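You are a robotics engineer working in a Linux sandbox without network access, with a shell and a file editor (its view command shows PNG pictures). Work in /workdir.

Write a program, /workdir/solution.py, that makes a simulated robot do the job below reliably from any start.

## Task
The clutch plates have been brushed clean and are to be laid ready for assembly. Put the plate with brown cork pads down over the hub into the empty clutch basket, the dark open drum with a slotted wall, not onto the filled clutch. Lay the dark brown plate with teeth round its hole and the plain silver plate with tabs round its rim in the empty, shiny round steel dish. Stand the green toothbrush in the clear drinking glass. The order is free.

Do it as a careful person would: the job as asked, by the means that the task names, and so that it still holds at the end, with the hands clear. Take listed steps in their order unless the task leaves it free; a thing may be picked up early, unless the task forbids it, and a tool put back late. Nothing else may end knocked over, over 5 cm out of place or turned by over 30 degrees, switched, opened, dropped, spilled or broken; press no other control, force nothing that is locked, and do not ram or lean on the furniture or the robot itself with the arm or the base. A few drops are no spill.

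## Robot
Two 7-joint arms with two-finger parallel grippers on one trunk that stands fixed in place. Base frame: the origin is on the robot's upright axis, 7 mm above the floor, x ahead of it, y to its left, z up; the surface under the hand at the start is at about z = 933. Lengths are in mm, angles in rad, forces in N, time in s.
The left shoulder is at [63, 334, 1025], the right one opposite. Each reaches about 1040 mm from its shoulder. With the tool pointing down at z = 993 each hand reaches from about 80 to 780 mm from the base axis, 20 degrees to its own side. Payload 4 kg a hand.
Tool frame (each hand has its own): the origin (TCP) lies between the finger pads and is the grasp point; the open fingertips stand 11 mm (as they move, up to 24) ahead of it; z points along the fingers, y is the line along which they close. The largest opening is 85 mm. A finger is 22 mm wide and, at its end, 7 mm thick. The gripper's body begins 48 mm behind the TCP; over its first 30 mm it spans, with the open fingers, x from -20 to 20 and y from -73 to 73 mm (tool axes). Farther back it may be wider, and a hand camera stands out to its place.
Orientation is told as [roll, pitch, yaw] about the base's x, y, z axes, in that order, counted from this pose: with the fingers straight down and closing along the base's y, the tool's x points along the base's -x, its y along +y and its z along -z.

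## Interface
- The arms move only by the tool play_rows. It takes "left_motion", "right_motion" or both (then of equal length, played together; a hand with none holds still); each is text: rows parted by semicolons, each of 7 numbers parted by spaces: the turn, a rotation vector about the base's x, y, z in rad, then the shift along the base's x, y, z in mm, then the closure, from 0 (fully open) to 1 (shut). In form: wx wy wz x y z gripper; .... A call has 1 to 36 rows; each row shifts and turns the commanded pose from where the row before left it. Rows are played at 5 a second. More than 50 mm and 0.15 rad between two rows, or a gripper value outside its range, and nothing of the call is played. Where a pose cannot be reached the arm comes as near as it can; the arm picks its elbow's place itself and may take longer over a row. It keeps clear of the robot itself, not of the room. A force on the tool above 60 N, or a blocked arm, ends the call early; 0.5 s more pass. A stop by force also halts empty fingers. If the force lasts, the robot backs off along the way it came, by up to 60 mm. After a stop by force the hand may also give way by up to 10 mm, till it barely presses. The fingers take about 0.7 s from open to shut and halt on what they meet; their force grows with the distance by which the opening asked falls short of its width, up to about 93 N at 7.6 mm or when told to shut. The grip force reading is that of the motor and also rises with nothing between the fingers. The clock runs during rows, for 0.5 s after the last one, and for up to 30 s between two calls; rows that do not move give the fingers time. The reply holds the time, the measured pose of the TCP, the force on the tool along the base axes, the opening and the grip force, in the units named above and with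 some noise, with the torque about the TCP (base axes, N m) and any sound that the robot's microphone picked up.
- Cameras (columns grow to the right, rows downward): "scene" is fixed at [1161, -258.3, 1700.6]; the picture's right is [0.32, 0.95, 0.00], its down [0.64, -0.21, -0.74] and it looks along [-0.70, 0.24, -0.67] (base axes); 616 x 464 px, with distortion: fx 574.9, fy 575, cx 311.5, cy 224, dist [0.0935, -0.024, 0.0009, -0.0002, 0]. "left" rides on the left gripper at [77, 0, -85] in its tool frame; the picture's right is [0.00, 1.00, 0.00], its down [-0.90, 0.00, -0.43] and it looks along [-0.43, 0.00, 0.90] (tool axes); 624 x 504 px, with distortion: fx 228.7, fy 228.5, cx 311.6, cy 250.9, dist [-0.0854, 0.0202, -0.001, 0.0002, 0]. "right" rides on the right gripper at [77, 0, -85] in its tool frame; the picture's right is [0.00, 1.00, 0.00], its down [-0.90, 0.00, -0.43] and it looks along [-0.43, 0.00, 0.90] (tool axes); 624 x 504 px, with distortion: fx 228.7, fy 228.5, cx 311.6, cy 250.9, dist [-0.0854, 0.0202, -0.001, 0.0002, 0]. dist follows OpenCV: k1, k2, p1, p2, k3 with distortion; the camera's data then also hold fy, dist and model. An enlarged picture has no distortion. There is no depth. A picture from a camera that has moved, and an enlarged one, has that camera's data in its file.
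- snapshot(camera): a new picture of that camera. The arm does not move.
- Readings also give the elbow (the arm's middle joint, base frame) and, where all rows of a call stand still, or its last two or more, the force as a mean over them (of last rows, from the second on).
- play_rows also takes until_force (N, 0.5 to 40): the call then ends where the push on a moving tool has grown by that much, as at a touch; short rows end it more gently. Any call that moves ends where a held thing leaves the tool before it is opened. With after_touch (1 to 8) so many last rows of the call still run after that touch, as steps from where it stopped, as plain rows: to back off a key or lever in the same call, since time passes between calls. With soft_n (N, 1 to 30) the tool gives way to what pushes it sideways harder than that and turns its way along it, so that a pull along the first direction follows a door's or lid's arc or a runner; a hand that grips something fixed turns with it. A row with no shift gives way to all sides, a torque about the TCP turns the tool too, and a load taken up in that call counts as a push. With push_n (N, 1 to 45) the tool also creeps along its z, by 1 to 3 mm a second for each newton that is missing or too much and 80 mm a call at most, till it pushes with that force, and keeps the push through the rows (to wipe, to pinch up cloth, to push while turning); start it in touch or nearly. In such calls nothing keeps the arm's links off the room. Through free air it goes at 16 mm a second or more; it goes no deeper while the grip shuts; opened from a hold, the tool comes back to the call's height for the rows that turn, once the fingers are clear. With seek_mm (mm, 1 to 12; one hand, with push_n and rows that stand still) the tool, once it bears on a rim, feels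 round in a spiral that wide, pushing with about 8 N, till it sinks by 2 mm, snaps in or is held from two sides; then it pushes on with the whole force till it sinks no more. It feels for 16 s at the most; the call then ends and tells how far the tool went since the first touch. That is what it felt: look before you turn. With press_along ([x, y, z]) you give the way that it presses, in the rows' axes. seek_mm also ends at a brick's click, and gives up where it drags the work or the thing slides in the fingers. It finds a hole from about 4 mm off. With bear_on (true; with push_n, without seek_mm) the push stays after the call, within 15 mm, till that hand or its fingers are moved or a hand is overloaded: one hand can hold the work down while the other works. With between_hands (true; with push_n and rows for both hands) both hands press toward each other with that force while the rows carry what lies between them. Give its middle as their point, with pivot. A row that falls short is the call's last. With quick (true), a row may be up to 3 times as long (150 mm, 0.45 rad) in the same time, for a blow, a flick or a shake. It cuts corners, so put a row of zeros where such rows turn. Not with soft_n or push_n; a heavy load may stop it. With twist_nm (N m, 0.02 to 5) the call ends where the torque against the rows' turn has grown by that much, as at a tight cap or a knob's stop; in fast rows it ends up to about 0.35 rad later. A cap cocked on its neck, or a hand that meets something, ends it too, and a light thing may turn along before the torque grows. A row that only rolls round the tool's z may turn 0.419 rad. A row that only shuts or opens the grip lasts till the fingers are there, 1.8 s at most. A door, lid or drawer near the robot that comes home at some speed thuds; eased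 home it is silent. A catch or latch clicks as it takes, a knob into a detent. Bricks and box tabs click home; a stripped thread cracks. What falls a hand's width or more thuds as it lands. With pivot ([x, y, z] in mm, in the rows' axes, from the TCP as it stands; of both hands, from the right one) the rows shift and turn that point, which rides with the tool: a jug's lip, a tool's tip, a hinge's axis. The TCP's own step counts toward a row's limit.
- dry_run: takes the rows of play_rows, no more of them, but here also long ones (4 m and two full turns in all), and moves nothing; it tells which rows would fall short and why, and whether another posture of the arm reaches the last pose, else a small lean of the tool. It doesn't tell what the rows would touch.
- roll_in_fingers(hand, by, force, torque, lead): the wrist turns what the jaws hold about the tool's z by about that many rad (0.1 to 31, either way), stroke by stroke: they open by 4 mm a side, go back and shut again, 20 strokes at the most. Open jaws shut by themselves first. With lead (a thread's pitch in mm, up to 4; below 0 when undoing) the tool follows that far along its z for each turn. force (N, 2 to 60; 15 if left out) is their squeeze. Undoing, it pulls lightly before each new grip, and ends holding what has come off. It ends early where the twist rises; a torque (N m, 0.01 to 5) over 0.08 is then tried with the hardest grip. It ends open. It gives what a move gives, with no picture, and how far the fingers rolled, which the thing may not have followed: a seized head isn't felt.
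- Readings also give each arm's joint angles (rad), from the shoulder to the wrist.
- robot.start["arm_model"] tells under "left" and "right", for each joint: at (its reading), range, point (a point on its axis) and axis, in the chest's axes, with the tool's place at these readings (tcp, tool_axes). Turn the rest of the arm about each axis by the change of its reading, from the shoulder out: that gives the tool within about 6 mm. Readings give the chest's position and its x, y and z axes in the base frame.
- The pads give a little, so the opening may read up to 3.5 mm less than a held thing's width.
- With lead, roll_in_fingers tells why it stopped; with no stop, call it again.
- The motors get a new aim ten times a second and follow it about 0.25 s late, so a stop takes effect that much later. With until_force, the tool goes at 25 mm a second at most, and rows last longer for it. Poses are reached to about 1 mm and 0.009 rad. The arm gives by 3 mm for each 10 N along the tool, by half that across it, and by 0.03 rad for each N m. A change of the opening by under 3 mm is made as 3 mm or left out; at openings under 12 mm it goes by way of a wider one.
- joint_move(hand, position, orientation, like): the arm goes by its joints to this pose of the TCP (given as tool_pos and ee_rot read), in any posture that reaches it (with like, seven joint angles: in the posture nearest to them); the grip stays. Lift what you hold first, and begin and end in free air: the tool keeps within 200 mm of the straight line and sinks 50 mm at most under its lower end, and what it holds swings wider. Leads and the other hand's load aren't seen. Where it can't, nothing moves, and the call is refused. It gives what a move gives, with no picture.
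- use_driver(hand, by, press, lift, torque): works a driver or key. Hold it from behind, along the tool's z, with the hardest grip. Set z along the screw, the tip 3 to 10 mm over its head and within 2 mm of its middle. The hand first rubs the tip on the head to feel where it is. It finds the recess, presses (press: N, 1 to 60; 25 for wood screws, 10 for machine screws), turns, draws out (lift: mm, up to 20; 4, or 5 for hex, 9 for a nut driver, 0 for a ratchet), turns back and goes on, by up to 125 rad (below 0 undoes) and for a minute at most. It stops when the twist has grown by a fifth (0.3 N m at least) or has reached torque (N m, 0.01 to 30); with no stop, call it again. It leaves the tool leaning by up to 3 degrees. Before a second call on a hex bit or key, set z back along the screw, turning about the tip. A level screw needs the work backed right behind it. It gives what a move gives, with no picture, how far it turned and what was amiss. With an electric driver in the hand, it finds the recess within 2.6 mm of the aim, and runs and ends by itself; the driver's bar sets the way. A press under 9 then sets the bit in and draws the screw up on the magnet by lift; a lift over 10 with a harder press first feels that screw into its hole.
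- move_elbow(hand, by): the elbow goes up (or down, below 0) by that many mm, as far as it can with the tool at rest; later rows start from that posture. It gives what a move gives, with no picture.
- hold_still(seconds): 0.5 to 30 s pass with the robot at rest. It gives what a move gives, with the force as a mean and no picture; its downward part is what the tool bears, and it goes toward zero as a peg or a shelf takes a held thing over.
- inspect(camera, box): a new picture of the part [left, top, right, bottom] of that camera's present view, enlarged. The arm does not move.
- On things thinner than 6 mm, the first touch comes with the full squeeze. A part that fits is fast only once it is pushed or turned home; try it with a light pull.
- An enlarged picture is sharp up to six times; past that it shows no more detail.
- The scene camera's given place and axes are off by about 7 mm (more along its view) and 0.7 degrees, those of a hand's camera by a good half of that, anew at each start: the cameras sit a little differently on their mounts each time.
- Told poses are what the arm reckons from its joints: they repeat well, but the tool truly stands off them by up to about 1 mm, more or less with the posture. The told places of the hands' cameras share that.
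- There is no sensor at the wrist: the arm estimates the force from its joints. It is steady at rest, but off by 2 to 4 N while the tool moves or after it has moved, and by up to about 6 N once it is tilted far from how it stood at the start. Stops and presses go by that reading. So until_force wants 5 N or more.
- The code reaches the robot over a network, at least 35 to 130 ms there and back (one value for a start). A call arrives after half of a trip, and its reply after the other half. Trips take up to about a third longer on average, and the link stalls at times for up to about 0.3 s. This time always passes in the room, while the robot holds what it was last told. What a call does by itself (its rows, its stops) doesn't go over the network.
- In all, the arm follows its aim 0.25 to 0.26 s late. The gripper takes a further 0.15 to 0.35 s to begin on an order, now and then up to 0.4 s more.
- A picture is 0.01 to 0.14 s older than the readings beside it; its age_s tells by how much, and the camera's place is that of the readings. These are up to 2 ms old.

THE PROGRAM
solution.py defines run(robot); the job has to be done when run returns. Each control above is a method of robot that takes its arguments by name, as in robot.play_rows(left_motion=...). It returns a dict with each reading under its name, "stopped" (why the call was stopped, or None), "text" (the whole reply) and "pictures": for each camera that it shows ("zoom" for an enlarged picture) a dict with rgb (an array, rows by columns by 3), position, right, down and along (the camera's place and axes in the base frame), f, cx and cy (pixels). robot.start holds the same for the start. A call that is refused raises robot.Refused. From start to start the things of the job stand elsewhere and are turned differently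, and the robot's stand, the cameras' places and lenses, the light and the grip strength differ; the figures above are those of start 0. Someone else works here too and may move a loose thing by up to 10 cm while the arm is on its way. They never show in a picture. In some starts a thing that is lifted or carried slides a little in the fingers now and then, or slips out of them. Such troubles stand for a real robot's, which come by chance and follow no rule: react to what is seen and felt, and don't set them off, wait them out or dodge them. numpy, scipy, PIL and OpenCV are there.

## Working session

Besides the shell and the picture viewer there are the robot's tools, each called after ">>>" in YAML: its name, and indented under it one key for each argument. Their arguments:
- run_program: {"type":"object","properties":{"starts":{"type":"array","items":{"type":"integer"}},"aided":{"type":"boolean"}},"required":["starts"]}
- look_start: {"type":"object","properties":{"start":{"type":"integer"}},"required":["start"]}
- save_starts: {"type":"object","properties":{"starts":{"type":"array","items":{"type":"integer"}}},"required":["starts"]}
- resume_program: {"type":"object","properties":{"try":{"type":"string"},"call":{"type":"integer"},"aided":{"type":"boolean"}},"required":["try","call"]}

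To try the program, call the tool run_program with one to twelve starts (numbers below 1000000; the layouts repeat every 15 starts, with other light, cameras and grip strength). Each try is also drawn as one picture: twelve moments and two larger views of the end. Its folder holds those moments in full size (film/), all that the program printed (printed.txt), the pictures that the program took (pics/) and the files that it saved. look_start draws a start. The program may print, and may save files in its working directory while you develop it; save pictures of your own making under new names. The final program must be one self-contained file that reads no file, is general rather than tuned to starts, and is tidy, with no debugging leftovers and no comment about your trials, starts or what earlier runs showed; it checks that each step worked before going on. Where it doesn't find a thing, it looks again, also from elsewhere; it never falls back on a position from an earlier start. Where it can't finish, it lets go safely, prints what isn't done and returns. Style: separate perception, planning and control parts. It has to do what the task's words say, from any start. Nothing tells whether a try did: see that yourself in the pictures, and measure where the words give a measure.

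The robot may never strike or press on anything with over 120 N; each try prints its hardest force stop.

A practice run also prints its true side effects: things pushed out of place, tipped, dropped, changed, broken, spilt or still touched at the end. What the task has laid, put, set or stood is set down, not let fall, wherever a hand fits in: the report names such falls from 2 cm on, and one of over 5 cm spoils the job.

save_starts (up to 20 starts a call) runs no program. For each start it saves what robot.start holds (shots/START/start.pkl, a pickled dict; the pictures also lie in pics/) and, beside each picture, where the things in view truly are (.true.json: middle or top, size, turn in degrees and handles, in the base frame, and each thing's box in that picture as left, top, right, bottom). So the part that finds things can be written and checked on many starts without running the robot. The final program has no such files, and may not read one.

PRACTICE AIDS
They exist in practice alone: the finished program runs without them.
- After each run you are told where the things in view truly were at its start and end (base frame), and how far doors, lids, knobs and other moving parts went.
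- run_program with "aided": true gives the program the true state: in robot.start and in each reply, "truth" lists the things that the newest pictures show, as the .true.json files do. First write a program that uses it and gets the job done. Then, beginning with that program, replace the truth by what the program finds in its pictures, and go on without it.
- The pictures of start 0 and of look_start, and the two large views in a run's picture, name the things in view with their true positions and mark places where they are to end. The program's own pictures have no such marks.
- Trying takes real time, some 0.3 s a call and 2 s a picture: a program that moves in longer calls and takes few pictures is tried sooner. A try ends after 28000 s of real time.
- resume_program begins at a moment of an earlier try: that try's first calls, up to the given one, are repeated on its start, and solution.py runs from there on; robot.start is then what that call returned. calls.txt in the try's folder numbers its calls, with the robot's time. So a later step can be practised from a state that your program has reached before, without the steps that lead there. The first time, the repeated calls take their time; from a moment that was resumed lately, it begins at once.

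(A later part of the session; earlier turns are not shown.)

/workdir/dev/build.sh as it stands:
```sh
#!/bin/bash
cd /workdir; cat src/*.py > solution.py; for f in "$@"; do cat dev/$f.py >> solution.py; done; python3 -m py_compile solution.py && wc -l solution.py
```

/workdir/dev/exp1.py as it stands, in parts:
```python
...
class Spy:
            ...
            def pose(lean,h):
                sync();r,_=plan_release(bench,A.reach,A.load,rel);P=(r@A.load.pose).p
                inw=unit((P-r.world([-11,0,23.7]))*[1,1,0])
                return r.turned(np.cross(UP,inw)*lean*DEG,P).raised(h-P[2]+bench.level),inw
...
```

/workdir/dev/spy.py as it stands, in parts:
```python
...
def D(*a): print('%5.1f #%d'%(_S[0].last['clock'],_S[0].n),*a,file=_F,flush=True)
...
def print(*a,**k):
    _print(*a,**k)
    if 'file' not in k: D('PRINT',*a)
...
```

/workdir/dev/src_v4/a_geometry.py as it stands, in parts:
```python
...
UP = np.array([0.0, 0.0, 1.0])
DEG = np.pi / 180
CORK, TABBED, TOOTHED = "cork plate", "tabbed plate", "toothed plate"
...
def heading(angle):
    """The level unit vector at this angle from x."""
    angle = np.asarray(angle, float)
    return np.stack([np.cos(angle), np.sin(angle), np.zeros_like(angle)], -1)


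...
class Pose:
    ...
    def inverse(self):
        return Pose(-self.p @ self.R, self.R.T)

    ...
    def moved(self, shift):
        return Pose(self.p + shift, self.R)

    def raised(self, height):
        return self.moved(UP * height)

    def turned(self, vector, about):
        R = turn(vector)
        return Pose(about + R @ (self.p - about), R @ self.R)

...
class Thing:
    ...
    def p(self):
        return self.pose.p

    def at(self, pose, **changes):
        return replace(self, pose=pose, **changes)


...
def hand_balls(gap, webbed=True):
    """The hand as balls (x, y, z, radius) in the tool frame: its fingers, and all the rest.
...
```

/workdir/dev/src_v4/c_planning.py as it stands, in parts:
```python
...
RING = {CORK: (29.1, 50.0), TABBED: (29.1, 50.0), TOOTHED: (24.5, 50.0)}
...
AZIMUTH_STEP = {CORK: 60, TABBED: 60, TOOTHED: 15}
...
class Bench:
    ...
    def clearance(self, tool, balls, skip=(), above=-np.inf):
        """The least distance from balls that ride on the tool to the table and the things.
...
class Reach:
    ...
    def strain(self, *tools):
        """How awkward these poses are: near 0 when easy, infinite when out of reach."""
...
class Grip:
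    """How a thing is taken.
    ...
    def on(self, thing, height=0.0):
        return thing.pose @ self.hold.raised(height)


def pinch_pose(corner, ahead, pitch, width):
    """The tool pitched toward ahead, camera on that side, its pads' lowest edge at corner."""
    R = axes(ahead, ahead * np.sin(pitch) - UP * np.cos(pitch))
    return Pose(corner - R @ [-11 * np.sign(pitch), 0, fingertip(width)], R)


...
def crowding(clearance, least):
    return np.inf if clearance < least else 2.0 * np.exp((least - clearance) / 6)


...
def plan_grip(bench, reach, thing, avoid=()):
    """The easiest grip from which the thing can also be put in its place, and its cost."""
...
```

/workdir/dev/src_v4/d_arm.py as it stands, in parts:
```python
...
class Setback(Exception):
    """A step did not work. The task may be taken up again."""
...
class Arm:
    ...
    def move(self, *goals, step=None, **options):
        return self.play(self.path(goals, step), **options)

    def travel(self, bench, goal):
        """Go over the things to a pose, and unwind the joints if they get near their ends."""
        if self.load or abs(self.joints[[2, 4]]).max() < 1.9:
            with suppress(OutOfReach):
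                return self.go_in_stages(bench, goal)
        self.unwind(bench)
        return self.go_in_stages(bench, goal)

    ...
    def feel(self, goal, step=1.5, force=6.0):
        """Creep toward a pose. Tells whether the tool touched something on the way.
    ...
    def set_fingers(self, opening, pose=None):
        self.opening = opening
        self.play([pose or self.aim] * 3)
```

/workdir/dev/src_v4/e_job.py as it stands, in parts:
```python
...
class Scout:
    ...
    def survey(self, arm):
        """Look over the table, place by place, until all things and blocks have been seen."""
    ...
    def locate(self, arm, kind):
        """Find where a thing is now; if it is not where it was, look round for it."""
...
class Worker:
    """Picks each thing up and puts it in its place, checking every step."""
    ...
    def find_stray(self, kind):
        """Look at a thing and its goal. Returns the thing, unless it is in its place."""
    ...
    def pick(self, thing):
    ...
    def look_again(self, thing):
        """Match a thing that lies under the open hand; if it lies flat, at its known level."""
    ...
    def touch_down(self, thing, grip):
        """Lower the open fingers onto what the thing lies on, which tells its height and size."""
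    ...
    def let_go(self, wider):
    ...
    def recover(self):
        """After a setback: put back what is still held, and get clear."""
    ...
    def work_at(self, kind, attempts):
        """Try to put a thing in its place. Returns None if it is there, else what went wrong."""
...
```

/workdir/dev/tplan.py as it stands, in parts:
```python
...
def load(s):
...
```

```bash
cd /workdir && for r in runs/030_*; do echo $r; grep "held\|touch\|PRINT\|let go" $r/debug.txt | grep -v '!' | cut -c1-130; done
```

```text
runs/030_start106
115.4 #90  touch left pitch 45 tabbed 515,269,991 t0 s1.030 E -1.6,1.0,-0.1 y-0 T0
117.2 #91 PRINT tabbed plate: the fingers missed the tabbed plate
142.4 #109  touch left pitch 45 tabbed 518,272,997 t0 s0.989 E 1.5,2.0,5.3 y-1 T0
145.6 #112   held gap 20.7 F 37 depth 4.84 n [0.71, 0.0, -0.704]
147.7 #113 PRINT tabbed plate: stopped in row 5 (left hand): the held thing left the tool
149.3 #114 let go tabbed 592,242,996 t0 s0.989 E 36.3,8.9,4.3 y-9 T0
178.8 #139  touch left pitch 45 tabbed 557,236,999 t0 s0.980 E 1.5,2.9,7.0 y-0 T0
180.6 #140 PRINT tabbed plate: the fingers missed the tabbed plate
211.6 #164  touch left pitch 45 toothe 513,-101,986 t0 s1.013 E -0.1,1.9,-0.3 y-0 T0
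213.3 #165 PRINT toothed plate: the fingers missed the toothed plate
236.1 #181  touch left pitch 45 toothe 514,-102,986 t0 s1.010 E 0.6,1.2,-0.1 y-1 T0
237.9 #182 PRINT toothed plate: the fingers missed the toothed plate
257.6 #197  touch left pitch 45 toothe 513,-103,986 t0 s1.012 E -0.7,1.5,-0.3 y-1 T0
259.4 #198 PRINT toothed plate: the fingers missed the toothed plate
273.4 #208 PRINT Done.
runs/030_start107
 93.8 #66  touch left pitch 45 tabbed 651,213,992 t0 s1.019 E 0.6,-0.7,0.5 y1 T0
 97.0 #69   held gap 21.1 F 26 depth -0.21 n [0.707, 0.001, -0.707]
101.2 #71   held gap 21.1 F 25 depth -0.76 n [0.711, 0.009, -0.703]
107.3 #76 let go tabbed 866,-9,963 t0 s1.019 E -0.2,-2.4,7.8 y-0 T0
129.5 #96  touch left pitch 45 toothe 630,-157,987 t0 s1.004 E -0.2,-0.8,0.5 y1 T0
132.5 #99   held gap 25.3 F 22 depth -1.91 n [0.702, -0.023, -0.711]
136.4 #101   held gap 25.3 F 22 depth -2.08 n [0.7, -0.018, -0.713]
142.6 #106 let go toothe 867,-10,963 t0 s1.004 E -0.2,-1.7,5.1 y0 T0
154.2 #114 PRINT Done.
runs/030_start109
 99.1 #72  touch left pitch 45 tabbed 503,337,985 t0 s1.015 E -1.1,-0.6,0.2 y0 T0
102.5 #75   held gap 21.1 F 29 depth -1.22 n [0.698, -0.01, -0.716]
107.8 #77 PRINT tabbed plate: stopped in row 7 (left hand): the held thing left the tool
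109.4 #78 let go tabbed 715,146,981 t0 s1.015 E -23.9,8.0,32.3 y-3 T0
132.0 #99  touch left pitch 45 toothe 514,-33,980 t0 s0.995 E -0.1,-1.0,0.3 y0 T0
135.0 #102   held gap 25.5 F 32 depth -1.99 n [0.699, -0.02, -0.714]
139.0 #104   held gap 25.5 F 31 depth -1.68 n [0.706, -0.011, -0.708]
144.6 #109 let go toothe 733,132,957 t0 s0.995 E -1.2,-2.2,6.1 y-0 T0
154.5 #116 PRINT Done.
runs/030_start110
 86.6 #68  touch left pitch 45 tabbed 477,229,997 t0 s1.014 E -0.2,-1.0,0.1 y-0 T0
 90.0 #71   held gap 21.6 F 44 depth -1.40 n [0.7, -0.008, -0.714]
 94.9 #73   held gap 21.6 F 44 depth -0.53 n [0.707, 0.003, -0.707]
101.2 #78 let go tabbed 671,-7,969 t0 s1.014 E 0.4,-1.0,7.7 y1 T0
121.8 #98  touch left pitch 45 toothe 426,-138,991 t0 s0.998 E 0.5,-1.3,-0.0 y-0 T0
123.5 #99 PRINT toothed plate: stopped in row 2 (left hand): the held thing left the tool
142.7 #115  touch left pitch 45 toothe 436,-141,992 t0 s0.998 E 0.5,-1.3,0.1 y0 T0
145.6 #118   held gap 25.6 F 44 depth -2.73 n [0.699, -0.034, -0.714]
149.5 #120   held gap 25.6 F 44 depth -2.08 n [0.703, -0.024, -0.711]
155.1 #125 let go toothe 670,-7,967 t0 s0.998 E 0.7,-0.7,4.3 y-0 T0
164.8 #133 PRINT Done.
runs/030_start113
 97.3 #78  touch left pitch 45 tabbed 483,315,987 t0 s1.012 E 0.1,-1.4,0.8 y0 T0
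100.3 #81   held gap 21.8 F 32 depth -0.44 n [0.705, 0.004, -0.709]
102.3 #82 PRINT tabbed plate: stopped in row 5 (left hand): the held thing left the tool
103.9 #83 let go tabbed 568,290,987 t0 s1.012 E 27.3,-13.8,-0.4 y10 T0
125.7 #100  touch left pitch 45 tabbed 541,302,986 t0 s1.018 E 0.3,-1.7,-0.4 y-0 T0
128.6 #103   held gap 21.1 F 33 depth -0.65 n [0.709, 0.003, -0.706]
132.7 #105 PRINT tabbed plate: stopped in row 4 (left hand): the held thing left the tool
134.2 #106 let go tabbed 670,202,984 t0 s1.018 E 9.5,-33.0,46.5 y-10 T0
162.5 #129  touch left pitch 45 tabbed 661,234,938 t0 s1.013 E 0.6,-1.6,0.4 y0 T0
165.2 #131 PRINT tabbed plate: stopped in row 4 (left hand): the held thing left the tool
166.8 #132 let go tabbed 661,234,937 t0 s1.013 E 0.9,1.0,-0.1 y1 T0
192.6 #153  touch left pitch 45 toothe 485,-55,982 t0 s0.999 E -0.6,-0.7,-0.3 y-0 T0
194.5 #154 PRINT toothed plate: the fingers missed the toothed plate
213.7 #171  touch left pitch 45 toothe 485,-60,982 t0 s0.998 E -0.7,-1.2,-0.0 y0 T0
216.5 #173 PRINT toothed plate: stopped in row 4 (left hand): the held thing left the tool
218.1 #174 let go toothe 484,-60,982 t0 s0.998 E -2.0,-1.2,-0.5 y-1 T0
237.7 #191  touch left pitch 45 toothe 486,-60,982 t0 s0.997 E -1.0,-1.2,1.0 y-0 T0
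239.5 #192 PRINT toothed plate: the fingers missed the toothed plate
252.6 #202 PRINT Done.
runs/030_start118
 80.7 #64 PRINT tabbed plate: the tabbed plate has moved
107.7 #86  touch left pitch 45 tabbed 495,298,985 t0 s1.024 E -0.9,-0.3,-0.2 y-0 T0
109.4 #87 PRINT tabbed plate: the fingers missed the tabbed plate
133.3 #104  touch left pitch 45 tabbed 496,298,985 t0 s1.026 E -0.9,-0.5,-0.3 y-0 T0
136.9 #107   held gap 21.1 F 51 depth -0.61 n [0.707, 0.004, -0.707]
146.4 #112   held gap 21.1 F 51 depth -0.54 n [0.709, 0.001, -0.705]
151.8 #117 let go tabbed 702,89,958 t0 s1.026 E 2.4,0.4,8.4 y0 T0
173.3 #137  touch left pitch 45 toothe 473,-81,980 t0 s1.008 E -0.6,0.4,-0.2 y-0 T0
176.6 #140   held gap 25.5 F 41 depth -0.94 n [0.703, -0.002, -0.711]
178.8 #141 PRINT toothed plate: stopped in row 7 (left hand): the held thing left the tool
180.2 #142 let go toothe 544,6,980 t0 s1.008 E 36.0,-12.5,44.1 y1 T0
203.4 #162  touch left pitch 45 toothe 509,20,935 t0 s1.010 E 0.1,1.0,-0.2 y0 T0
206.5 #165   held gap 25.5 F 45 depth -0.41 n [0.708, 0.001, -0.706]
210.9 #167   held gap 25.5 F 45 depth -2.19 n [0.698, 0.024, -0.715]
212.0 #169 PRINT toothed plate: stopped in row 3 (left hand): the held thing left the tool
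213.4 #170 let go toothe 691,100,933 t0 s1.010 E 3.2,19.7,-18.8 y6 T0
223.7 #177 PRINT Done.
```

```bash
cd /workdir && ls dev; ls runs | awk -F_ '{print $1}' | uniq | tr '\n' ' '; ls *.md dev/*.md dev/*.txt 2>/dev/null
```

```text
a.png
b.png
base.py
blocks.pkl
build.sh
data.py
ed.py
exp1.py
gl.py
gl2.py
ik.py
inhand.py
js.py
lib.py
lint.py
m0.png
m1.png
m2.png
meas.py
mont.py
moved.py
mp.py
scans.pkl
sheet.py
show.py
slips.py
spy.py
src_v1
src_v2
src_v3
src_v4
sum.py
t.py
t1.py
t2.py
t3.py
t4.py
t5.py
t6.py
t7.py
t8.py
tblock.py
tik.py
tmove.py
tplan.py
tr.py
troute.py
troute2.py
x_brush.py
x_drop.py
x_el.py
x_hang.py
x_pinch.py
002 003 004 005 006 007 008 009 010 011 012 013 014 015 016 017 018 019 020 021 022 023 024 025 026 027 028 029 030 
```

```bash
cd /workdir && for n in 002 003 004 005 006 007 008 009 010; do for r in runs/${n}_*; do echo "== $r $(wc -l < $r/printed.txt) lines; $(ls $r | tr '\n' ' ')"; done; done; cat dev/exp1.py | head -70
```

```text
== runs/002_start0 152 lines; 000_scene_cork-lined.pkl 001_scene_empty.pkl 002_scene_tabbed.pkl 003_scene_green.pkl 004_scene_steel.pkl 005_scene_toothed.pkl 006_scene_tumbler.pkl 007_hand_cork-lined.pkl 008_hz_cork-lined.pkl 009_hand_empty.pkl 010_hz_empty.pkl 011_hand_tabbed.pkl 012_hz_tabbed.pkl 013_hand_green.pkl 014_hz_green.pkl 015_hand_steel.pkl 016_hz_steel.pkl 017_hand_toothed.pkl 018_hz_toothed.pkl 019_hand_tumbler.pkl 020_hz_tumbler.pkl calls.txt film film.png pics printed.txt solution.py 
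== runs/003_start0 187 lines; 000_grip0.pkl 001_hand0.pkl 002_grip30.pkl 003_hand30.pkl 004_grip50.pkl 005_hand50.pkl 006_grip60.pkl 007_hand60.pkl 008_grip72.pkl 009_hand72.pkl 010_grip85.pkl 011_hand85.pkl 012_grip100.pkl 013_hand100.pkl 014_side.pkl 015_side2.pkl calls.txt film film.png pics printed.txt solution.py 
== runs/004_start0 62 lines; 000_a.pkl 001_a.pkl 002_held.pkl 003_a.pkl 004_a.pkl 005_held.pkl 006_held.pkl 007_held.pkl 008_held.pkl calls.txt film film.png pics printed.txt solution.py 
== runs/005_start0 70 lines; calls.txt film film.png pics printed.txt solution.py 
== runs/006_start0 111 lines; calls.txt film film.png pics printed.txt solution.py 
== runs/007_start0 20 lines; calls.txt film film.png pics printed.txt solution.py 
== runs/008_start0 12 lines; calls.txt film film.png pics printed.txt solution.py 
== runs/008_start1 18 lines; calls.txt film film.png pics printed.txt solution.py 
== runs/008_start3 11 lines; 000_h.pkl 001_s.pkl 002_h.pkl 003_s.pkl 004_h.pkl 005_s.pkl 006_h.pkl 007_s.pkl 008_h.pkl 009_s.pkl 010_h.pkl 011_s.pkl 012_s.pkl calls.txt film film.png pics printed.txt solution.py 
== runs/009_start0 14 lines; calls.txt film film.png pics printed.txt solution.py 
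== runs/010_start0 14 lines; calls.txt corr.pkl film film.png log.pkl pics printed.txt solution.py 
import pickle
NAMES={'cork-lined clutch plate':CORK,'tabbed clutch plate':TABBED,'toothed clutch plate':TOOTHED,'empty clutch basket':BASKET,'steel parts dish':DISH,'green toothbrush':BRUSH,'tumbler':GLASS}
class Spy:
    def __init__(s,robot):
        s.r=robot;s.start=robot.start;s.Refused=robot.Refused;s.T={};s.note(robot.start);s.n=0;s.last=robot.start
    def note(s,r):
        for o in r.get('truth') or []:
            k=NAMES.get(o['name'])
            if 'offcut' in o['name']: k=SQUARE_BLOCK if o['size'][2]>47 else LONG_BLOCK
            if k: s.T[k]=o
    def __getattr__(s,n):
        def f(**kw):
            s.n+=1;r=getattr(s.r,n)(**kw);s.note(r)
            if 'clock' in r: s.last=r
            return r
        return f
    def thing(s,k):
        o=s.T[k]
        return Thing(k,Pose(o['centre'][:2]+[o['foot_top_z'][0]],turn(UP*o['yaw']*DEG)),o['size'][0]/111.6 if k==CORK else o['size'][1]/109.6 if k==BASKET else 1)
    def st(s,k):
        o=s.T[k];return '%s y%d t%d'%([int(v) for v in o['centre']],o['yaw'],o['tilt'])
LOG=[]
def run(robot):
    robot=Spy(robot);A=Arm(robot,'left');B=Arm(robot,'right')
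    c0=robot.start['pictures']['left'];mount=A.pose.inverse()@Pose(c0['position'],np.stack([c0['right'],c0['down'],c0['along']],1))
    bench=Bench(robot.thing(CORK).p[2])
    def sync(): bench.things={k:robot.thing(k) for k in robot.T if not(A.load and A.load.kind==k)}
    def pic(P,rad,label):
        q=(A.pose@mount).local(P+rad*heading(np.arange(16)*np.pi/8));u=q[:,:2]/q[:,2:]*c0['f']+[c0['cx'],c0['cy']]
        bx=np.clip(np.r_[u.min(0),u.max(0)],0,[624,504,624,504]).astype(int).tolist()
        r=robot.inspect(camera='left',box=bx)
        LOG.append(dict(n=robot.n,label=label,T=dict(robot.T),p=A.pose.p,R=A.pose.R,gap=A.gap,box=bx,load=A.load and (A.load.kind,A.load.p,A.load.pose.R,A.load.scale)));pickle.dump(LOG,open('log.pkl','wb'))
    def spic(P,rad):
        c=robot.start['pictures']['scene'];q=Pose(c['position'],np.stack([c['right'],c['down'],c['along']],1)).local(P);u=q[:2]/q[2]*c['f']+[c['cx'],c['cy']];h=rad*c['f']/q[2]
        robot.inspect(camera='scene',box=np.clip(np.r_[u-h,u+h],0,[616,464,616,464]).astype(int).tolist())
    def travel(goal,gap=None):
        if gap: A.opening=gap
        A.move(*plan_route(bench,A.reach,A.aim,goal,A.balls()))
    def look(k,rad=None,lab='look',**kw):
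        P=robot.thing(k).p+UP*{GLASS:60,DISH:25,BASKET:25}.get(k,0)
        travel(plan_view(bench,A.reach,P,A.balls(),**kw));pic(P,rad or {DISH:100,BRUSH:120}.get(k,80),lab+' '+k);sync()
    sync();B.move(rest_pose(bench,B.reach))
    for P in [(400,250),(700,250),(700,-50),(400,-50),(400,-350)]:
        P=np.array([*P,940.]);travel(plan_view(bench,A.reach,P,A.balls(),distance=380,aim=6));pic(P,220,'survey')
        for k in (CORK,TABBED,TOOTHED,BASKET,DISH,GLASS,BRUSH):
            if k in robot.T and np.all(abs(robot.thing(k).p-P)[:2]<150) and k in (GLASS,TABBED,BASKET): pic(robot.thing(k).p+UP*(45 if k==GLASS else 0),85,'far '+k)
    sync()
    seed=int(abs(robot.start['right_tool_pos'][0]*10))
    def task(k):
        look(k);th=robot.thing(k)
        g,c=plan_grip(bench,A.reach,th)
        if g is None: raise Setback('no grip')
        travel(g.tool.raised(25),g.opening);pic(th.p,110 if k==BRUSH else 70,'hover '+k)
        t2=robot.thing(k)
        if norm(t2.p-th.p)>3: raise Setback('moved')
        A.settle(g.tool.raised(16 if k==BRUSH else 5));A.feel(g.tool.raised(-8));z=A.pose.p[2]-g.tool.p[2]
        A.move(A.pose.raised(1 if k==BRUSH else 0.2));A.set_fingers(g.squeeze)
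        A.load=robot.thing(k).at(A.pose.inverse()@robot.thing(k).pose);sync()
        s='%s pitch %d touch %.1f gap %.1f f%d'%(k,180-g.tool.tilt/DEG,z,A.gap,robot.last['left_finger_force'])
        print(s,end=' ')
        A.move(A.aim.raised(18),step=4);print('lift',robot.st(k),'gap',A.gap)
        if A.gap<g.squeeze+2: raise Setback('empty')
        pic((A.pose@A.load.pose).p,110 if k==BRUSH else 70,'held '+k)
        if k==BRUSH: look(GLASS,lab='loaded')
        rel,c=plan_release(bench,A.reach,A.load);top=way_in(bench,A.load,rel);travel(top)
        G=GOALS[k]
        if k!=BRUSH: pic(robot.thing(G).p+UP*35,100 if G==DISH else 80,'over '+G)
        if norm(robot.thing(G).p-bench.things[G].p)>3:
            print('goal moved');sync();rel,c=plan_release(bench,A.reach,A.load);top=way_in(bench,A.load,rel);travel(top)
        if k==CORK:
```

```bash
cd /workdir && for n in 007_start0 008_start0 008_start1 009_start0; do echo == $n; cut -c1-170 runs/$n/printed.txt; done; tail -n 45 runs/008_start1/solution.py | cut -c1-220
```

```text
== 007_start0
tabbed ang 56 pitch -8 xo 1 ask 18 push 10 no  touch 0.2 rise -0.1 z1008.1 gap 20.7 f 20 Fz 11.1  >> z1009.7 gap 17.7 f 0 Fz 0.6 | [517, 243, 984] tilt 0 yaw -95 STOP-lef
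tabbed ang 56 pitch -8 xo 4 ask 18 push 10 no  touch 0.2 rise 0.1 z1008.3 gap 20.7 f 14 Fz 9.6  >> z1009.9 gap 18.4 f 0 Fz 1.0 | [517, 242, 984] tilt 0 yaw -95 STOP-left
tabbed ang 56 pitch -8 xo 1 ask 15 push 10 no  touch -0.0 rise 1.9 z1010.0 gap 15.1 f 0 Fz 2.2  >> z1026.8 gap 15.1 f 0 Fz -0.1 | [523, 246, 984] tilt 0 yaw -94
tabbed ang 56 pitch -8 xo 1 ask 18 push 0 no  touch 0.2 rise 1.3 z1009.5 gap 18.4 f 0 Fz 3.9  >> z1026.1 gap 18.4 f 0 Fz -0.7 | [524, 247, 984] tilt 0 yaw -94
tabbed ang 56 pitch -8 xo 1 ask 17 push 25 no  touch 0.2 rise 0.1 z1008.3 gap 20.7 f 28 Fz 25.6  >> z1009.7 gap 14.5 f 0 Fz 0.3 | [529, 246, 984] tilt 0 yaw -89 STOP-left
tabbed ang 56 pitch -15 xo 1 ask 18 push 10 OK  touch 0.2 rise -0.1 z1008.9 gap 20.7 f 23 Fz 11.7  >> z1020.2 gap 20.7 f 22 Fz -1.9 | [530, 245, 995] tilt 0 yaw -89
tabbed ang 56 pitch -15 xo 4 ask 18 push 10 OK  touch 0.2 rise -0.2 z1008.8 gap 21.2 f 23 Fz 11.1  >> z1020.3 gap 17.2 f 0 Fz -1.2 | [525, 247, 984] tilt 0 yaw -93 STOP-l
tabbed ang 56 pitch -15 xo 1 ask 15 push 10 no  touch 0.2 rise 1.6 z1010.7 gap 13.6 f 0 Fz -0.4  >> z1028.4 gap 13.6 f 0 Fz -0.1 | [527, 252, 984] tilt 0 yaw -88
tabbed ang 56 pitch -15 xo 1 ask 18 push 0 no  touch 0.2 rise 1.0 z1010.0 gap 18.4 f 0 Fz 3.9  >> z1026.1 gap 18.4 f 0 Fz -0.2 | [527, 251, 984] tilt 0 yaw -88
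tabbed ang 56 pitch -15 xo 1 ask 17 push 25 no  touch 0.1 rise 0.0 z1008.9 gap 20.7 f 28 Fz 25.8  >> z1010.6 gap 16.3 f 0 Fz 0.0 | [532, 249, 984] tilt 0 yaw -88 STOP-lef
tabbed ang 56 pitch -25 xo 1 ask 18 push 10 OK  touch 0.3 rise -0.2 z1009.3 gap 20.7 f 15 Fz 12.2  >> z1021.9 gap 18.4 f 0 Fz -0.6 | [530, 249, 984] tilt 0 yaw -93
tabbed ang 56 pitch -25 xo 4 ask 18 push 10 OK  touch 0.0 rise -0.2 z1009.0 gap 20.7 f 15 Fz 10.7  >> z1020.5 gap 20.7 f 14 Fz 0.6 | [531, 248, 996] tilt 1 yaw -96
tabbed ang 56 pitch -25 xo 1 ask 15 push 10 OK  touch 0.2 rise -0.2 z1009.2 gap 20.7 f 53 Fz 12.5  >> z1019.9 gap 20.7 f 52 Fz -0.5 | [532, 250, 994] tilt 0 yaw -97
tabbed ang 56 pitch -25 xo 1 ask 18 push 0 OK  touch 0.1 rise -0.1 z1009.2 gap 21.2 f 16 Fz 2.4  >> z1026.5 gap 21.2 f 16 Fz -0.5 | [530, 250, 1001] tilt 0 yaw -97
tabbed ang 56 pitch -25 xo 1 ask 17 push 25 no  touch 0.2 rise -0.2 z1009.2 gap 21.2 f 31 Fz 28.0  >> z1009.2 gap 20.7 f 30 Fz 2.6 | [537, 245, 984] tilt 0 yaw -97
tabbed ang 56 pitch -40 xo 1 ask 18 push 10 OK  touch 0.2 rise -0.1 z1008.3 gap 20.7 f 18 Fz 11.3  >> z1021.3 gap 20.7 f 19 Fz 0.4 | [538, 244, 997] tilt 0 yaw -100
tabbed ang 56 pitch -40 xo 4 ask 18 push 10 OK  touch 0.4 rise -0.3 z1008.3 gap 20.4 f 23 Fz 14.1  >> z1020.1 gap 20.1 f 20 Fz -1.2 | [543, 242, 994] tilt 1 yaw -98
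tabbed ang 56 pitch -40 xo 1 ask 15 push 10 OK  touch 0.2 rise -0.1 z1008.3 gap 20.7 f 53 Fz 11.8  >> z1020.6 gap 20.7 f 54 Fz 0.7 | [542, 242, 996] tilt 0 yaw -100
tabbed ang 56 pitch -40 xo 1 ask 18 push 0 no  touch -7.2 rise -0.4 z1000.6 gap 18.4 f 0 Fz 2.8  >> z1018.9 gap 18.4 f 0 Fz 1.4 | [501, 254, 960] tilt 31 yaw -103
tabbed ang 56 pitch -40 xo 1 ask 17 push 25 no  touch -8.2 rise -17.8 z982.2 gap 16.3 f 0 Fz 1.8  >> z1000.2 gap 16.3 f 0 Fz 1.4 | [501, 247, 934] tilt 0 yaw -105
== 008_start0
tabbed ang 56 pitch -33 xo 0 ask 16 dz 0.0 push 0 OK  touch 0.1 rise -0.1  gap 21.2 f 44 Fz 3.3  >> z1057.0 gap 14.8 f 0 Fz 1.6 | [519, 266, 984] tilt 0 yaw -86 STOP-left
tabbed ang 56 pitch -33 xo 0 ask 14 dz 0.0 push 0 no  touch 0.0 rise 1.5  gap 13.9 f 0 Fz 5.5  >> z1025.9 gap 13.9 f 0 Fz -1.2 | [519, 267, 984] tilt 0 yaw -86
tabbed ang 56 pitch -33 xo 0 ask 0 dz 0.0 push 0 no  touch 0.1 rise 1.4  gap 0.0 f 83 Fz 5.3  >> z1017.1 gap 0.0 f 74 Fz -0.7 | [522, 271, 984] tilt 0 yaw -86 STOP-left
tabbed ang 56 pitch -33 xo 0 ask 15 dz 0.5 push 0 no  touch -0.1 rise 1.7  gap 14.8 f 0 Fz 4.5  >> z1027.4 gap 14.8 f 0 Fz -1.2 | [521, 271, 984] tilt 0 yaw -86
tabbed ang 56 pitch -45 xo 0 ask 16 dz 0.0 push 0 no  touch 0.1 rise 1.5  gap 16.0 f 0 Fz 4.8  >> z1025.4 gap 16.0 f 0 Fz -1.2 | [521, 270, 984] tilt 0 yaw -86
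tabbed ang 56 pitch -45 xo 0 ask 14 dz 0.0 push 0 no  touch 0.1 rise 1.3  gap 13.9 f 0 Fz 5.3  >> z1025.1 gap 13.9 f 0 Fz 0.3 | [522, 271, 984] tilt 0 yaw -86
tabbed ang 56 pitch -45 xo 0 ask 0 dz 0.0 push 0 no  touch -0.1 rise 1.9  gap 0.0 f 82 Fz 4.5  >> z1015.0 gap 0.0 f 73 Fz -0.5 | [524, 273, 984] tilt 0 yaw -86 STOP-left
tabbed ang 56 pitch -45 xo 0 ask 15 dz 0.5 push 0 no  touch -0.1 rise 1.8  gap 14.8 f 0 Fz 3.8  >> z1025.9 gap 14.8 f 0 Fz 2.4 | [524, 274, 984] tilt 0 yaw -86
tabbed ang 56 pitch -55 xo 0 ask 16 dz 0.0 push 0 OK  touch 0.3 rise -0.1  gap 21.2 f 44 Fz 0.9  >> z1023.7 gap 21.2 f 44 Fz -1.3 | [523, 274, 1001] tilt 0 yaw -87
tabbed ang 56 pitch -55 xo 0 ask 14 dz 0.0 push 0 OK  touch 0.2 rise 0.0  gap 21.2 f 61 Fz 5.4  >> z1022.5 gap 21.2 f 62 Fz 2.2 | [524, 275, 1000] tilt 1 yaw -87
tabbed ang 56 pitch -55 xo 0 ask 0 dz 0.0 push 0 OK  touch 0.4 rise 0.1  gap 21.2 f 92 Fz 3.0  >> z1023.7 gap 21.2 f 92 Fz 1.1 | [524, 274, 1001] tilt 0 yaw -87
tabbed ang 56 pitch -55 xo 0 ask 15 dz 0.5 push 0 OK  touch -0.0 rise 0.2  gap 21.2 f 52 Fz 1.3  >> z1024.2 gap 21.2 f 52 Fz 1.3 | [524, 274, 1002] tilt 0 yaw -87
== 008_start1
toothe ang -30 pitch 33 xo 0 ask 20 dz 0.0 push 0 no  touch 0.6 rise 0.5  gap 24.0 f 19 Fz 3.2  >> z1031.1 gap 18.5 f 0 Fz -2.3 | [517, -102, 988] tilt 0 yaw -88 STOP-lef
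toothe ang -37 pitch 33 xo 0 ask 18 dz 0.0 push 0 OK  touch 0.7 rise 0.0  gap 21.6 f 20 Fz 3.8  >> z1030.3 gap 21.6 f 20 Fz -0.2 | [517, -101, 1005] tilt 0 yaw -88
toothe ang -30 pitch 33 xo 0 ask 0 dz 0.0 push 0 no  touch 0.8 rise 1.6  gap 0.0 f 34 Fz 0.9  >> z1020.6 gap 0.0 f 35 Fz -1.8 | [520, -100, 988] tilt 0 yaw -87 STOP-left
toothe ang -90 pitch 33 xo 0 ask 19 dz 0.0 push 0 OK  touch 0.2 rise 0.1  gap 25.3 f 34 Fz 2.9  >> z1030.2 gap 25.3 f 34 Fz 0.6 | [520, -100, 1005] tilt 0 yaw -88
toothe ang -30 pitch 45 xo 0 ask 20 dz 0.0 push 0 OK  touch 0.9 rise 0.1  gap 21.6 f 16 Fz 2.6  >> z1028.9 gap 21.6 f 21 Fz -0.3 | [520, -103, 1004] tilt 0 yaw -89
toothe ang -37 pitch 45 xo 0 ask 18 dz 0.0 push 0 OK  touch 0.9 rise -0.1  gap 22.0 f 20 Fz 1.5  >> z1029.6 gap 22.0 f 20 Fz -1.0 | [518, -101, 1005] tilt 0 yaw -89
toothe ang -30 pitch 45 xo 0 ask 0 dz 0.0 push 0 no  touch 0.8 rise 1.6  gap 0.0 f 34 Fz 0.8  >> z1020.3 gap 0.0 f 36 Fz -1.6 | [519, -93, 988] tilt 0 yaw -94 STOP-left
toothe ang -90 pitch 45 xo 0 ask 19 dz 0.0 push 0 no  touch 0.4 rise 1.5  gap 18.7 f 0 Fz 2.8  >> z1029.5 gap 18.7 f 0 Fz -1.6 | [519, -92, 988] tilt 0 yaw -94
toothe ang -30 pitch 55 xo 0 ask 20 dz 0.0 push 0 OK  touch 0.8 rise -0.2  gap 25.5 f 27 Fz 3.2  >> z1028.5 gap 25.5 f 26 Fz -0.7 | [519, -93, 1006] tilt 0 yaw -94
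toothe ang -37 pitch 55 xo 0 ask 18 dz 0.0 push 0 OK  touch 0.7 rise 0.3  gap 21.6 f 16 Fz 4.1  >> z1028.1 gap 21.6 f 20 Fz -0.1 | [521, -97, 1006] tilt 0 yaw -99
toothe ang -30 pitch 55 xo 0 ask 0 dz 0.0 push 0 OK  touch 0.5 rise 0.5  gap 21.6 f 44 Fz 2.1  >> z1027.4 gap 21.6 f 44 Fz -0.5 | [525, -99, 1005] tilt 0 yaw -98
!! row 2 (row 2: joint 6, 7 at its end (1 is at the shoulder); short by 1.0 mm and 0.105 rad)
!! row 1 (row 1: joint 6, 7 at its end (1 is at the shoulder); short by 2.0 mm and 0.122 rad)
!! row 1 (row 1: joint 6, 7 at its end (1 is at the shoulder); short by 2.0 mm and 0.122 rad)
!! row 1 (row 1: joint 6, 7 at its end (1 is at the shoulder); short by 2.0 mm and 0.122 rad)
!! row 1 (row 1: joint 6, 7 at its end (1 is at the shoulder); short by 2.0 mm and 0.122 rad)
!! row 1 (row 1: joint 6, 7 at its end (1 is at the shoulder); short by 2.0 mm and 0.087 rad)
toothe ang -90 pitch 55 xo 0 ask 19 dz 0.0 push 0 no  touch 17.9 rise -0.2  gap 18.7 f 0 Fz 0.7  >> z1042.4 gap 18.7 f 0 Fz -1.6 | [520, -98, 988] tilt 0 yaw -97
== 009_start0
Traceback (most recent call last):
  File "solution.py", line 608, in run
    sync();B.move(Pose([230,-600,1260],TOOL_DOWN))
           ~~~~~~^^^^^^^^^^^^^^^^^^^^^^^^^^^^^^^^^
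  File "solution.py", line 541, in move
    return self.play(poses[1:], **options)
           ~~~~~~~~~^^^^^^^^^^^^^^^^^^^^^^
  File "solution.py", line 524, in play
    raise OutOfReach("the arm fell short of a pose")
<run_path>.OutOfReach: the arm fell short of a pose
        A.go(wait=2,push_n=push,press_along=[0,0,-1]);A.go(gap=g1,wait=2,push_n=push,press_along=[0,0,-1])
    else: A.go(gap=g1,wait=2)
    s=st(A,name);rise=A.pose.p[2]-T.p[2]-(tip(A.gap)-tip(g0))*np.cos(np.radians(pitch))
    A.up(18,step=3)
    ok=truth(A.last,name)['centre'][2]>z+4
    return ok,T,'%s ang %d pitch %d xo %d ask %d dz %.1f push %d %s touch %.1f rise %.1f %s'%(name[:6],ang,pitch,xo,g1,dz,push,'OK ' if ok else 'no ',z0,rise,s.split('|')[0][7:])
def trial(A,name,z,ang,rm,pitch,xo,g0,g1,flip=1,dz=0,push=0):
    ok,T,s=grab(A,name,z,ang,rm,pitch,xo,g0,g1,flip,dz,push);s2=st(A,name)
    if ok:
        a=A.aim;A.go(a.raised(60).turned(UP*0.5,a.p));A.read(A.robot.hold_still(seconds=10));A.go(a);s2=st(A,name)
        A.go(T.raised(-3),step=4,until_force=6)
    print(s,'>>',s2)
    A.go(gap=g0,wait=1);A.aim=A.pose;A.go(T.raised(14))
def run(robot):
    L=Arm(robot,'left');R=Arm(robot,'right')
    zt=truth(L.last,CK)['foot_top_z'][0];x=truth(L.last,CK)['centre'][0]
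    if x==695:
        R.go(Pose([300,-430,1230],R.aim.R))
        L.go(ringpose([515,242,1060],56,39.5,-35,flip=-1))
        for pitch in (-33,-45,-55):
            for xo,g1,dz in [(0,16,0),(0,14,0),(0,0,0),(0,15,0.5)]:
                trial(L,TB,983,56,39.5,pitch,xo,29,g1,-1,dz)
    elif x==704:
        R.go(ringpose([514,-103,1100],-60,37.5,35,flip=1))
        for pitch in (33,45,55):
            for xo,g1,dz,ang in [(0,20,0,-30),(0,18,0,-37),(0,0,0,-30),(0,19,0,-90)]:
                trial(R,TO,987,ang,37.5,pitch,xo,34,g1,1,dz)
    else:
        R.go(Pose([300,-430,1230],R.aim.R))
        o=truth(L.last,CK);b=truth(L.last,BK);s=o['size'][0]/111.6
        ang=o['yaw']+30+60*round((90-o['yaw']-30)/60)
        L.go(ringpose(o['centre'][:2]+[1100],ang,39.5*s,-45,flip=-1))
        ok,T,txt=grab(L,CK,zt,ang,39.5*s,-45,0,29,14,-1);print(txt)
        L.up(80)
        ang=b['yaw']+30+60*round((65-b['yaw']-30)/60);u=U(ang)
        c=np.array(b['centre'][:2]+[zt]);print(b)
        P=ringpose(c,ang,39.5*s,-45,0,-1)
        L.go(P.raised(90));L.fine(P.raised(58));print(st(L,CK))
        e=c-truth(L.last,CK)['centre'];e[2]=0;P=P.moved(e)
        for off in (0,1.5,3,4.5,6,2):
            Q=P.moved(u*off)
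            L.fine(Q.raised(56));L.go(Q.raised(5),step=1.5,until_force=5);print(off,'tip height',L.pose.p[2]-P.p[2],st(L,CK),truth(L.last,BK)['centre'])
            hzoom(L,c+UP*30,75,'h');szoom(robot,c+UP*30,70,'s')
            if off!=2: L.up(30,step=4)
        L.go(gap=25,wait=3);print(st(L,CK));L.up(40,step=5);print(st(L,CK));szoom(robot,c+UP*30,70,'s')
```

```bash
cd /workdir && for r in runs/01[0-6]_*; do echo "== $r push:$(grep -c 'push_n' $r/solution.py) $(grep -h 'push_n=' $r/solution.py | head -2 | tr -s ' ' | cut -c1-110 | tr '\n' '|') lines $(wc -l < $r/printed.txt)"; done; for r in runs/01[1-4]_*; do echo "== $r"; head -30 $r/printed.txt | cut -c1-150; done | head -120
```

```text
== runs/010_start0 push:1  lines 14
== runs/011_start1 push:1  lines 22
== runs/011_start12 push:1  lines 25
== runs/011_start2 push:1  lines 33
== runs/011_start4 push:1  lines 33
== runs/011_start5 push:1  lines 7
== runs/011_start7 push:1  lines 23
== runs/012_start12 push:1  lines 50
== runs/012_start2 push:1  lines 7
== runs/012_start4 push:1  lines 39
== runs/012_start5 push:1  lines 43
== runs/012_start7 push:1  lines 6
== runs/013_start10 push:1  lines 1
== runs/013_start13 push:1  lines 7
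== runs/013_start2 push:1  lines 7
== runs/013_start6 push:1  lines 5
== runs/013_start8 push:1  lines 7
== runs/013_start9 push:1  lines 4
== runs/014_start13 push:0  lines 7
== runs/015_start0 push:1  lines 2
== runs/015_start1 push:1  lines 1
== runs/015_start11 push:1  lines 1
== runs/015_start13 push:1  lines 3
== runs/015_start14 push:1  lines 2
== runs/015_start2 push:1  lines 3
== runs/015_start3 push:1  lines 1
== runs/015_start6 push:1  lines 2
== runs/015_start8 push:1  lines 3
== runs/015_start9 push:1  lines 2
== runs/016_start0 push:1  lines 3
== runs/016_start11 push:1  lines 1
== runs/016_start4 push:1  lines 11
== runs/016_start5 push:1  lines 1
== runs/016_start7 push:1  lines 1
== runs/016_start8 push:1  lines 5
== runs/011_start1
cork plate: there is no room to grip the cork plate
cork plate: there is no room to grip the cork plate
cork plate: there is no room to grip the cork plate
cork plate: there is no room to grip the cork plate
cork plate: there is no room to grip the cork plate
toothbrush: the glass was not found
toothbrush: the glass was not found
toothbrush: the glass was not found
toothbrush: the glass was not found
toothbrush: the glass was not found
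cork plate: there is no room to grip the cork plate
cork plate: there is no room to grip the cork plate
cork plate: there is no room to grip the cork plate
cork plate: there is no room to grip the cork plate
cork plate: there is no room to grip the cork plate
toothbrush: the glass was not found
toothbrush: the glass was not found
toothbrush: the glass was not found
toothbrush: the glass was not found
toothbrush: the glass was not found
Not done: the cork plate is not in the clutch basket (there is no room to grip the cork plate).
Not done: the toothbrush is not in the glass (the glass was not found).
== runs/011_start12
toothed plate: stopped in row 3 (left hand): the held thing left the tool; the commanded pose is now the measured one
toothed plate: stopped in row 3 (left hand): the held thing left the tool; the commanded pose is now the measured one
toothed plate: stopped in row 2 (left hand): the held thing left the tool; the commanded pose is now the measured one
cork plate: there is no room to grip the cork plate
cork plate: there is no room to grip the cork plate
cork plate: there is no room to grip the cork plate
cork plate: there is no room to grip the cork plate
cork plate: there is no room to grip the cork plate
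toothbrush: the toothbrush could not be brought into the glass
toothbrush: the toothbrush could not be brought into the glass
toothbrush: the toothbrush could not be brought into the glass
toothbrush: the toothbrush could not be brought into the glass
toothbrush: the toothbrush could not be brought into the glass
cork plate: there is no room to grip the cork plate
cork plate: there is no room to grip the cork plate
cork plate: there is no room to grip the cork plate
cork plate: there is no room to grip the cork plate
cork plate: there is no room to grip the cork plate
toothbrush: the toothbrush could not be brought into the glass
toothbrush: the toothbrush could not be brought into the glass
toothbrush: the toothbrush could not be brought into the glass
toothbrush: the toothbrush could not be brought into the glass
toothbrush: the toothbrush could not be brought into the glass
Not done: the cork plate is not in the clutch basket (there is no room to grip the cork plate).
Not done: the toothbrush is not in the glass (the toothbrush could not be brought into the glass).
== runs/011_start2
tabbed plate: stopped in row 9 (left hand): the held thing left the tool; the commanded pose is now the measured one
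tabbed plate: the tabbed plate was not found
tabbed plate: the tabbed plate was not found
tabbed plate: the tabbed plate was not found
tabbed plate: the tabbed plate was not found
toothed plate: stopped in row 9 (left hand): the held thing left the tool; the commanded pose is now the measured one
toothed plate: the toothed plate was not found
toothed plate: the toothed plate was not found
toothed plate: the toothed plate was not found
toothed plate: the toothed plate was not found
toothbrush: the toothbrush has moved
toothbrush: the toothbrush has moved
toothbrush: the toothbrush is not in the fingers
toothbrush: there is no room to grip the toothbrush
toothbrush: there is no room to grip the toothbrush
tabbed plate: the tabbed plate was not found
tabbed plate: the tabbed plate was not found
tabbed plate: the tabbed plate was not found
tabbed plate: the tabbed plate was not found
tabbed plate: the tabbed plate was not found
toothed plate: the toothed plate was not found
toothed plate: the toothed plate was not found
toothed plate: the toothed plate was not found
toothed plate: the toothed plate was not found
toothed plate: the toothed plate was not found
toothbrush: there is no room to grip the toothbrush
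toothbrush: there is no room to grip the toothbrush
toothbrush: there is no room to grip the toothbrush
toothbrush: there is no room to grip the toothbrush
toothbrush: there is no room to grip the toothbrush
== runs/011_start4
toothed plate: stopped in row 1 (left hand): the held thing left the tool; the commanded pose is now the measured one
toothed plate: stopped in row 1 (left hand): the held thing left the tool; the commanded pose is now the measured one
toothed plate: stopped in row 2 (left hand): the held thing left the tool; the commanded pose is now the measured one
toothed plate: stopped in row 3 (left hand): the held thing left the tool; the commanded pose is now the measured one
toothed plate: stopped in row 1 (left hand): the held thing left the tool; the commanded pose is now the measured one
cork plate: the clutch basket is out of reach
cork plate: there is no room to grip the cork plate
cork plate: there is no room to grip the cork plate
cork plate: there is no room to grip the cork plate
cork plate: there is no room to grip the cork plate
toothbrush: the toothbrush has moved
toothbrush: the glass was not found
toothbrush: the glass was not found
toothbrush: the glass was not found
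toothbrush: stopped in row 9 (left hand): the held thing left the tool; the commanded pose is now the measured one
toothed plate: stopped in row 1 (left hand): the held thing left the tool; the commanded pose is now the measured one
toothed plate: the toothed plate is not in the fingers
toothed plate: stopped in row 3 (left hand): the held thing left the tool; the commanded pose is now the measured one
toothed plate: stopped in row 5 (left hand): the held thing left the tool; the commanded pose is now the measured one
toothed plate: stopped in row 1 (left hand): the held thing left the tool; the commanded pose is now the measured one
cork plate: there is no room to grip the cork plate
cork plate: there is no room to grip the cork plate
cork plate: there is no room to grip the cork plate
cork plate: there is no room to grip the cork plate
cork plate: there is no room to grip the cork plate
toothbrush: stopped in row 6 (left hand): the held thing left the tool; the commanded pose is now the measured one
toothbrush: the toothbrush has moved
toothbrush: stopped in row 7 (left hand): the held thing left the tool; the commanded pose is now the measured one
toothbrush: stopped in row 18 (left hand): the held thing left the tool; the commanded pose is now the measured one
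toothbrush: the toothbrush was not found
== runs/011_start5
toothed plate: stopped in row 3 (left hand): the held thing left the tool; the commanded pose is now the measured one
toothed plate: the toothed plate is not in the fingers
toothed plate: stopped in row 14 (left hand): the held thing left the tool; the commanded pose is now the measured one
cork plate: there is no room to grip the cork plate
cork plate: stopped in row 5 (right hand): the held thing left the tool; the commanded pose is now the measured one
cork plate: stopped in row 17 (right hand): the held thing left the tool; the commanded pose is now the measured one
Done.
== runs/011_start7
```

```bash
cd /workdir && cat > dev/x_trial.py <<'EOF'
# experiment: many pinches of one thin plate on the table
_LIMIT=1300;_rng=np.random.default_rng();_P={};_R=[]
_pg=plate_grips
def plate_grips(bench,plate):
    if not _P: 
        yield from _pg(bench,plate);return
    inner=(27.5 if plate.kind==TOOTHED else 29.1)*plate.scale;outer=50*plate.scale;w=outer-inner
    hole=RING[plate.kind][0]*plate.scale;W=outer-hole
    for az,side in itertools.product(np.arange(0,360,AZIMUTH_STEP[plate.kind])+_P['az'],(-90,90)):
        yield Grip(pinch_pose(heading(az*DEG)*(outer-W/2),heading((az+side)*DEG),_P['pitch']*DEG,w),W+9,w-_P['sq'],0)
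def _choose(kind):
    return dict(pitch=_rng.choice([25,45,58]),press=_rng.choice([0,2.5,5]),sq=_rng.choice([4,6.5,12]),az=_rng.choice([30,22.5,37.5]) if kind==TABBED else 7.5)
def _trial(w,kind,spot,thing):
    arm=w.arm;_P.update(_choose(kind));rec=dict(_P,kind=kind,res='?')
    grip,_=plan_grip(w.bench,arm.reach,thing)
    if grip is None: raise Setback('no room')
    arm.opening=grip.opening;w.scout.travel(arm,grip.on(thing,40));thing=w.look_again(thing).thing
    arm.move(grip.on(thing,14),step=12);thing=w.touch_down(thing,grip);_R.append(rec);rec['n']=_S[0].n
    w.taken_from=T=arm.pose;f=lambda k:_S[0].last[arm.side+k]
    rec['res']='close';arm.set_fingers(grip.squeeze,T.raised(-_P['press']))
    rec.update(gap=arm.gap,w=grip.squeeze+_P['sq'],F=f('_finger_force'),Fz=f('_force')[2],rise=arm.pose.p[2]-T.p[2])
    if arm.gap<grip.squeeze+1.8: raise Setback('missed')
    arm.load=thing.at(arm.pose.inverse()@thing.pose,askew=True);w.bench.absent.add(kind)
    rec['res']='lift';arm.move(T.raised(10),step=3)
    if _S[0].T[kind]['centre'][2]<thing.p[2]+5: raise Setback('not lifted')
    rec['res']='shake';C=T.moved((spot-thing.p)*(1,1,0));mid=spot+UP*18
    way=[C.moved(d).turned(UP*a,mid) for d,a in(((0,0,20),0),((25,10,25),.2),((-25,10,15),-.2),((0,25,25),.2),((0,-15,15),-.2))]
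    arm.move(*way,*way,C.raised(10))
    if _S[0].T[kind]['centre'][2]<thing.p[2]+5: raise Setback('gone')
    rec['res']='ok';arm.move(C.raised(1.5),step=4);w.let_go(8);arm.move(arm.aim.raised(30),step=15)
    return w.bench.things[kind].at(Pose([*w.bench.things[kind].p[:2],thing.p[2]],w.bench.things[kind].pose.R),askew=False)
def _run(robot):
    w=Worker(robot);w.scout.survey(w.arm);spot=w.bench.things[CORK].p+(0,10,0)
    kind=(TABBED,TOOTHED)[int(abs(robot.start['right_tool_pos'][0])*10)%2]
    w.work_at(CORK,4)
    for _ in range(4):
        try:
            w.pick(w.find_stray(kind));arm=w.arm
            now=arm.aim@arm.load.pose;G=arm.aim.moved(spot+UP*11-now.p)
            G=min((G.turned(UP*a,spot) for a in np.arange(0,6.2,.3)),key=lambda t:arm.reach.strain(t,t.raised(60))+crowding(w.bench.clearance(t,np.vstack(hand_balls(40)),above=w.bench.level+5),3))
            w.scout.travel(arm,G.raised(50));arm.feel(G,step=5);w.let_go(8);arm.move(arm.aim.raised(50));break
        except Setback as e: print(e);w.recover()
    thing=None
    while True:
        try: thing=_trial(w,kind,spot,thing or w.scout.locate(w.arm,kind))
        except Setback as e: D('setback',e);thing=None;w.recover()
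        pickle.dump(_R,open('trials.pkl','wb'))
EOF
dev/build.sh spy x_trial
cat > dev/trials.py <<'EOF'
import pickle,glob,sys,collections,numpy as np
R=[]
for a in sys.argv[1:]:
  for f in sorted(glob.glob(f'runs/{a}_*/trials.pkl')):
    r=pickle.load(open(f,'rb'));[x.update(run=f.split('/')[1]) for x in r];R+=r
def tab(rs):
    c=collections.Counter(x['res'] for x in rs);return ' '.join(f'{k}:{c[k]}' for k in('ok','close','lift','shake'))
for kind in sorted({x['kind'] for x in R}):
    rs=[x for x in R if x['kind']==kind];print(kind,tab(rs))
    for key in [k for k in rs[0] if k not in('kind','res','n','gap','w','F','Fz','rise')]:
        for v in sorted({x[key] for x in rs if key in x}):
            q=[x for x in rs if x.get(key)==v];g=[x for x in q if x['res']!='close']
            print('  ',key,v,tab(q),'gap-w %.1f F %.0f Fz %.0f'%tuple(np.mean([(x['gap']-x['w'],x['F'],x['Fz']) for x in g],0)) if g else '')
EOF
```

```text
1972 solution.py
```

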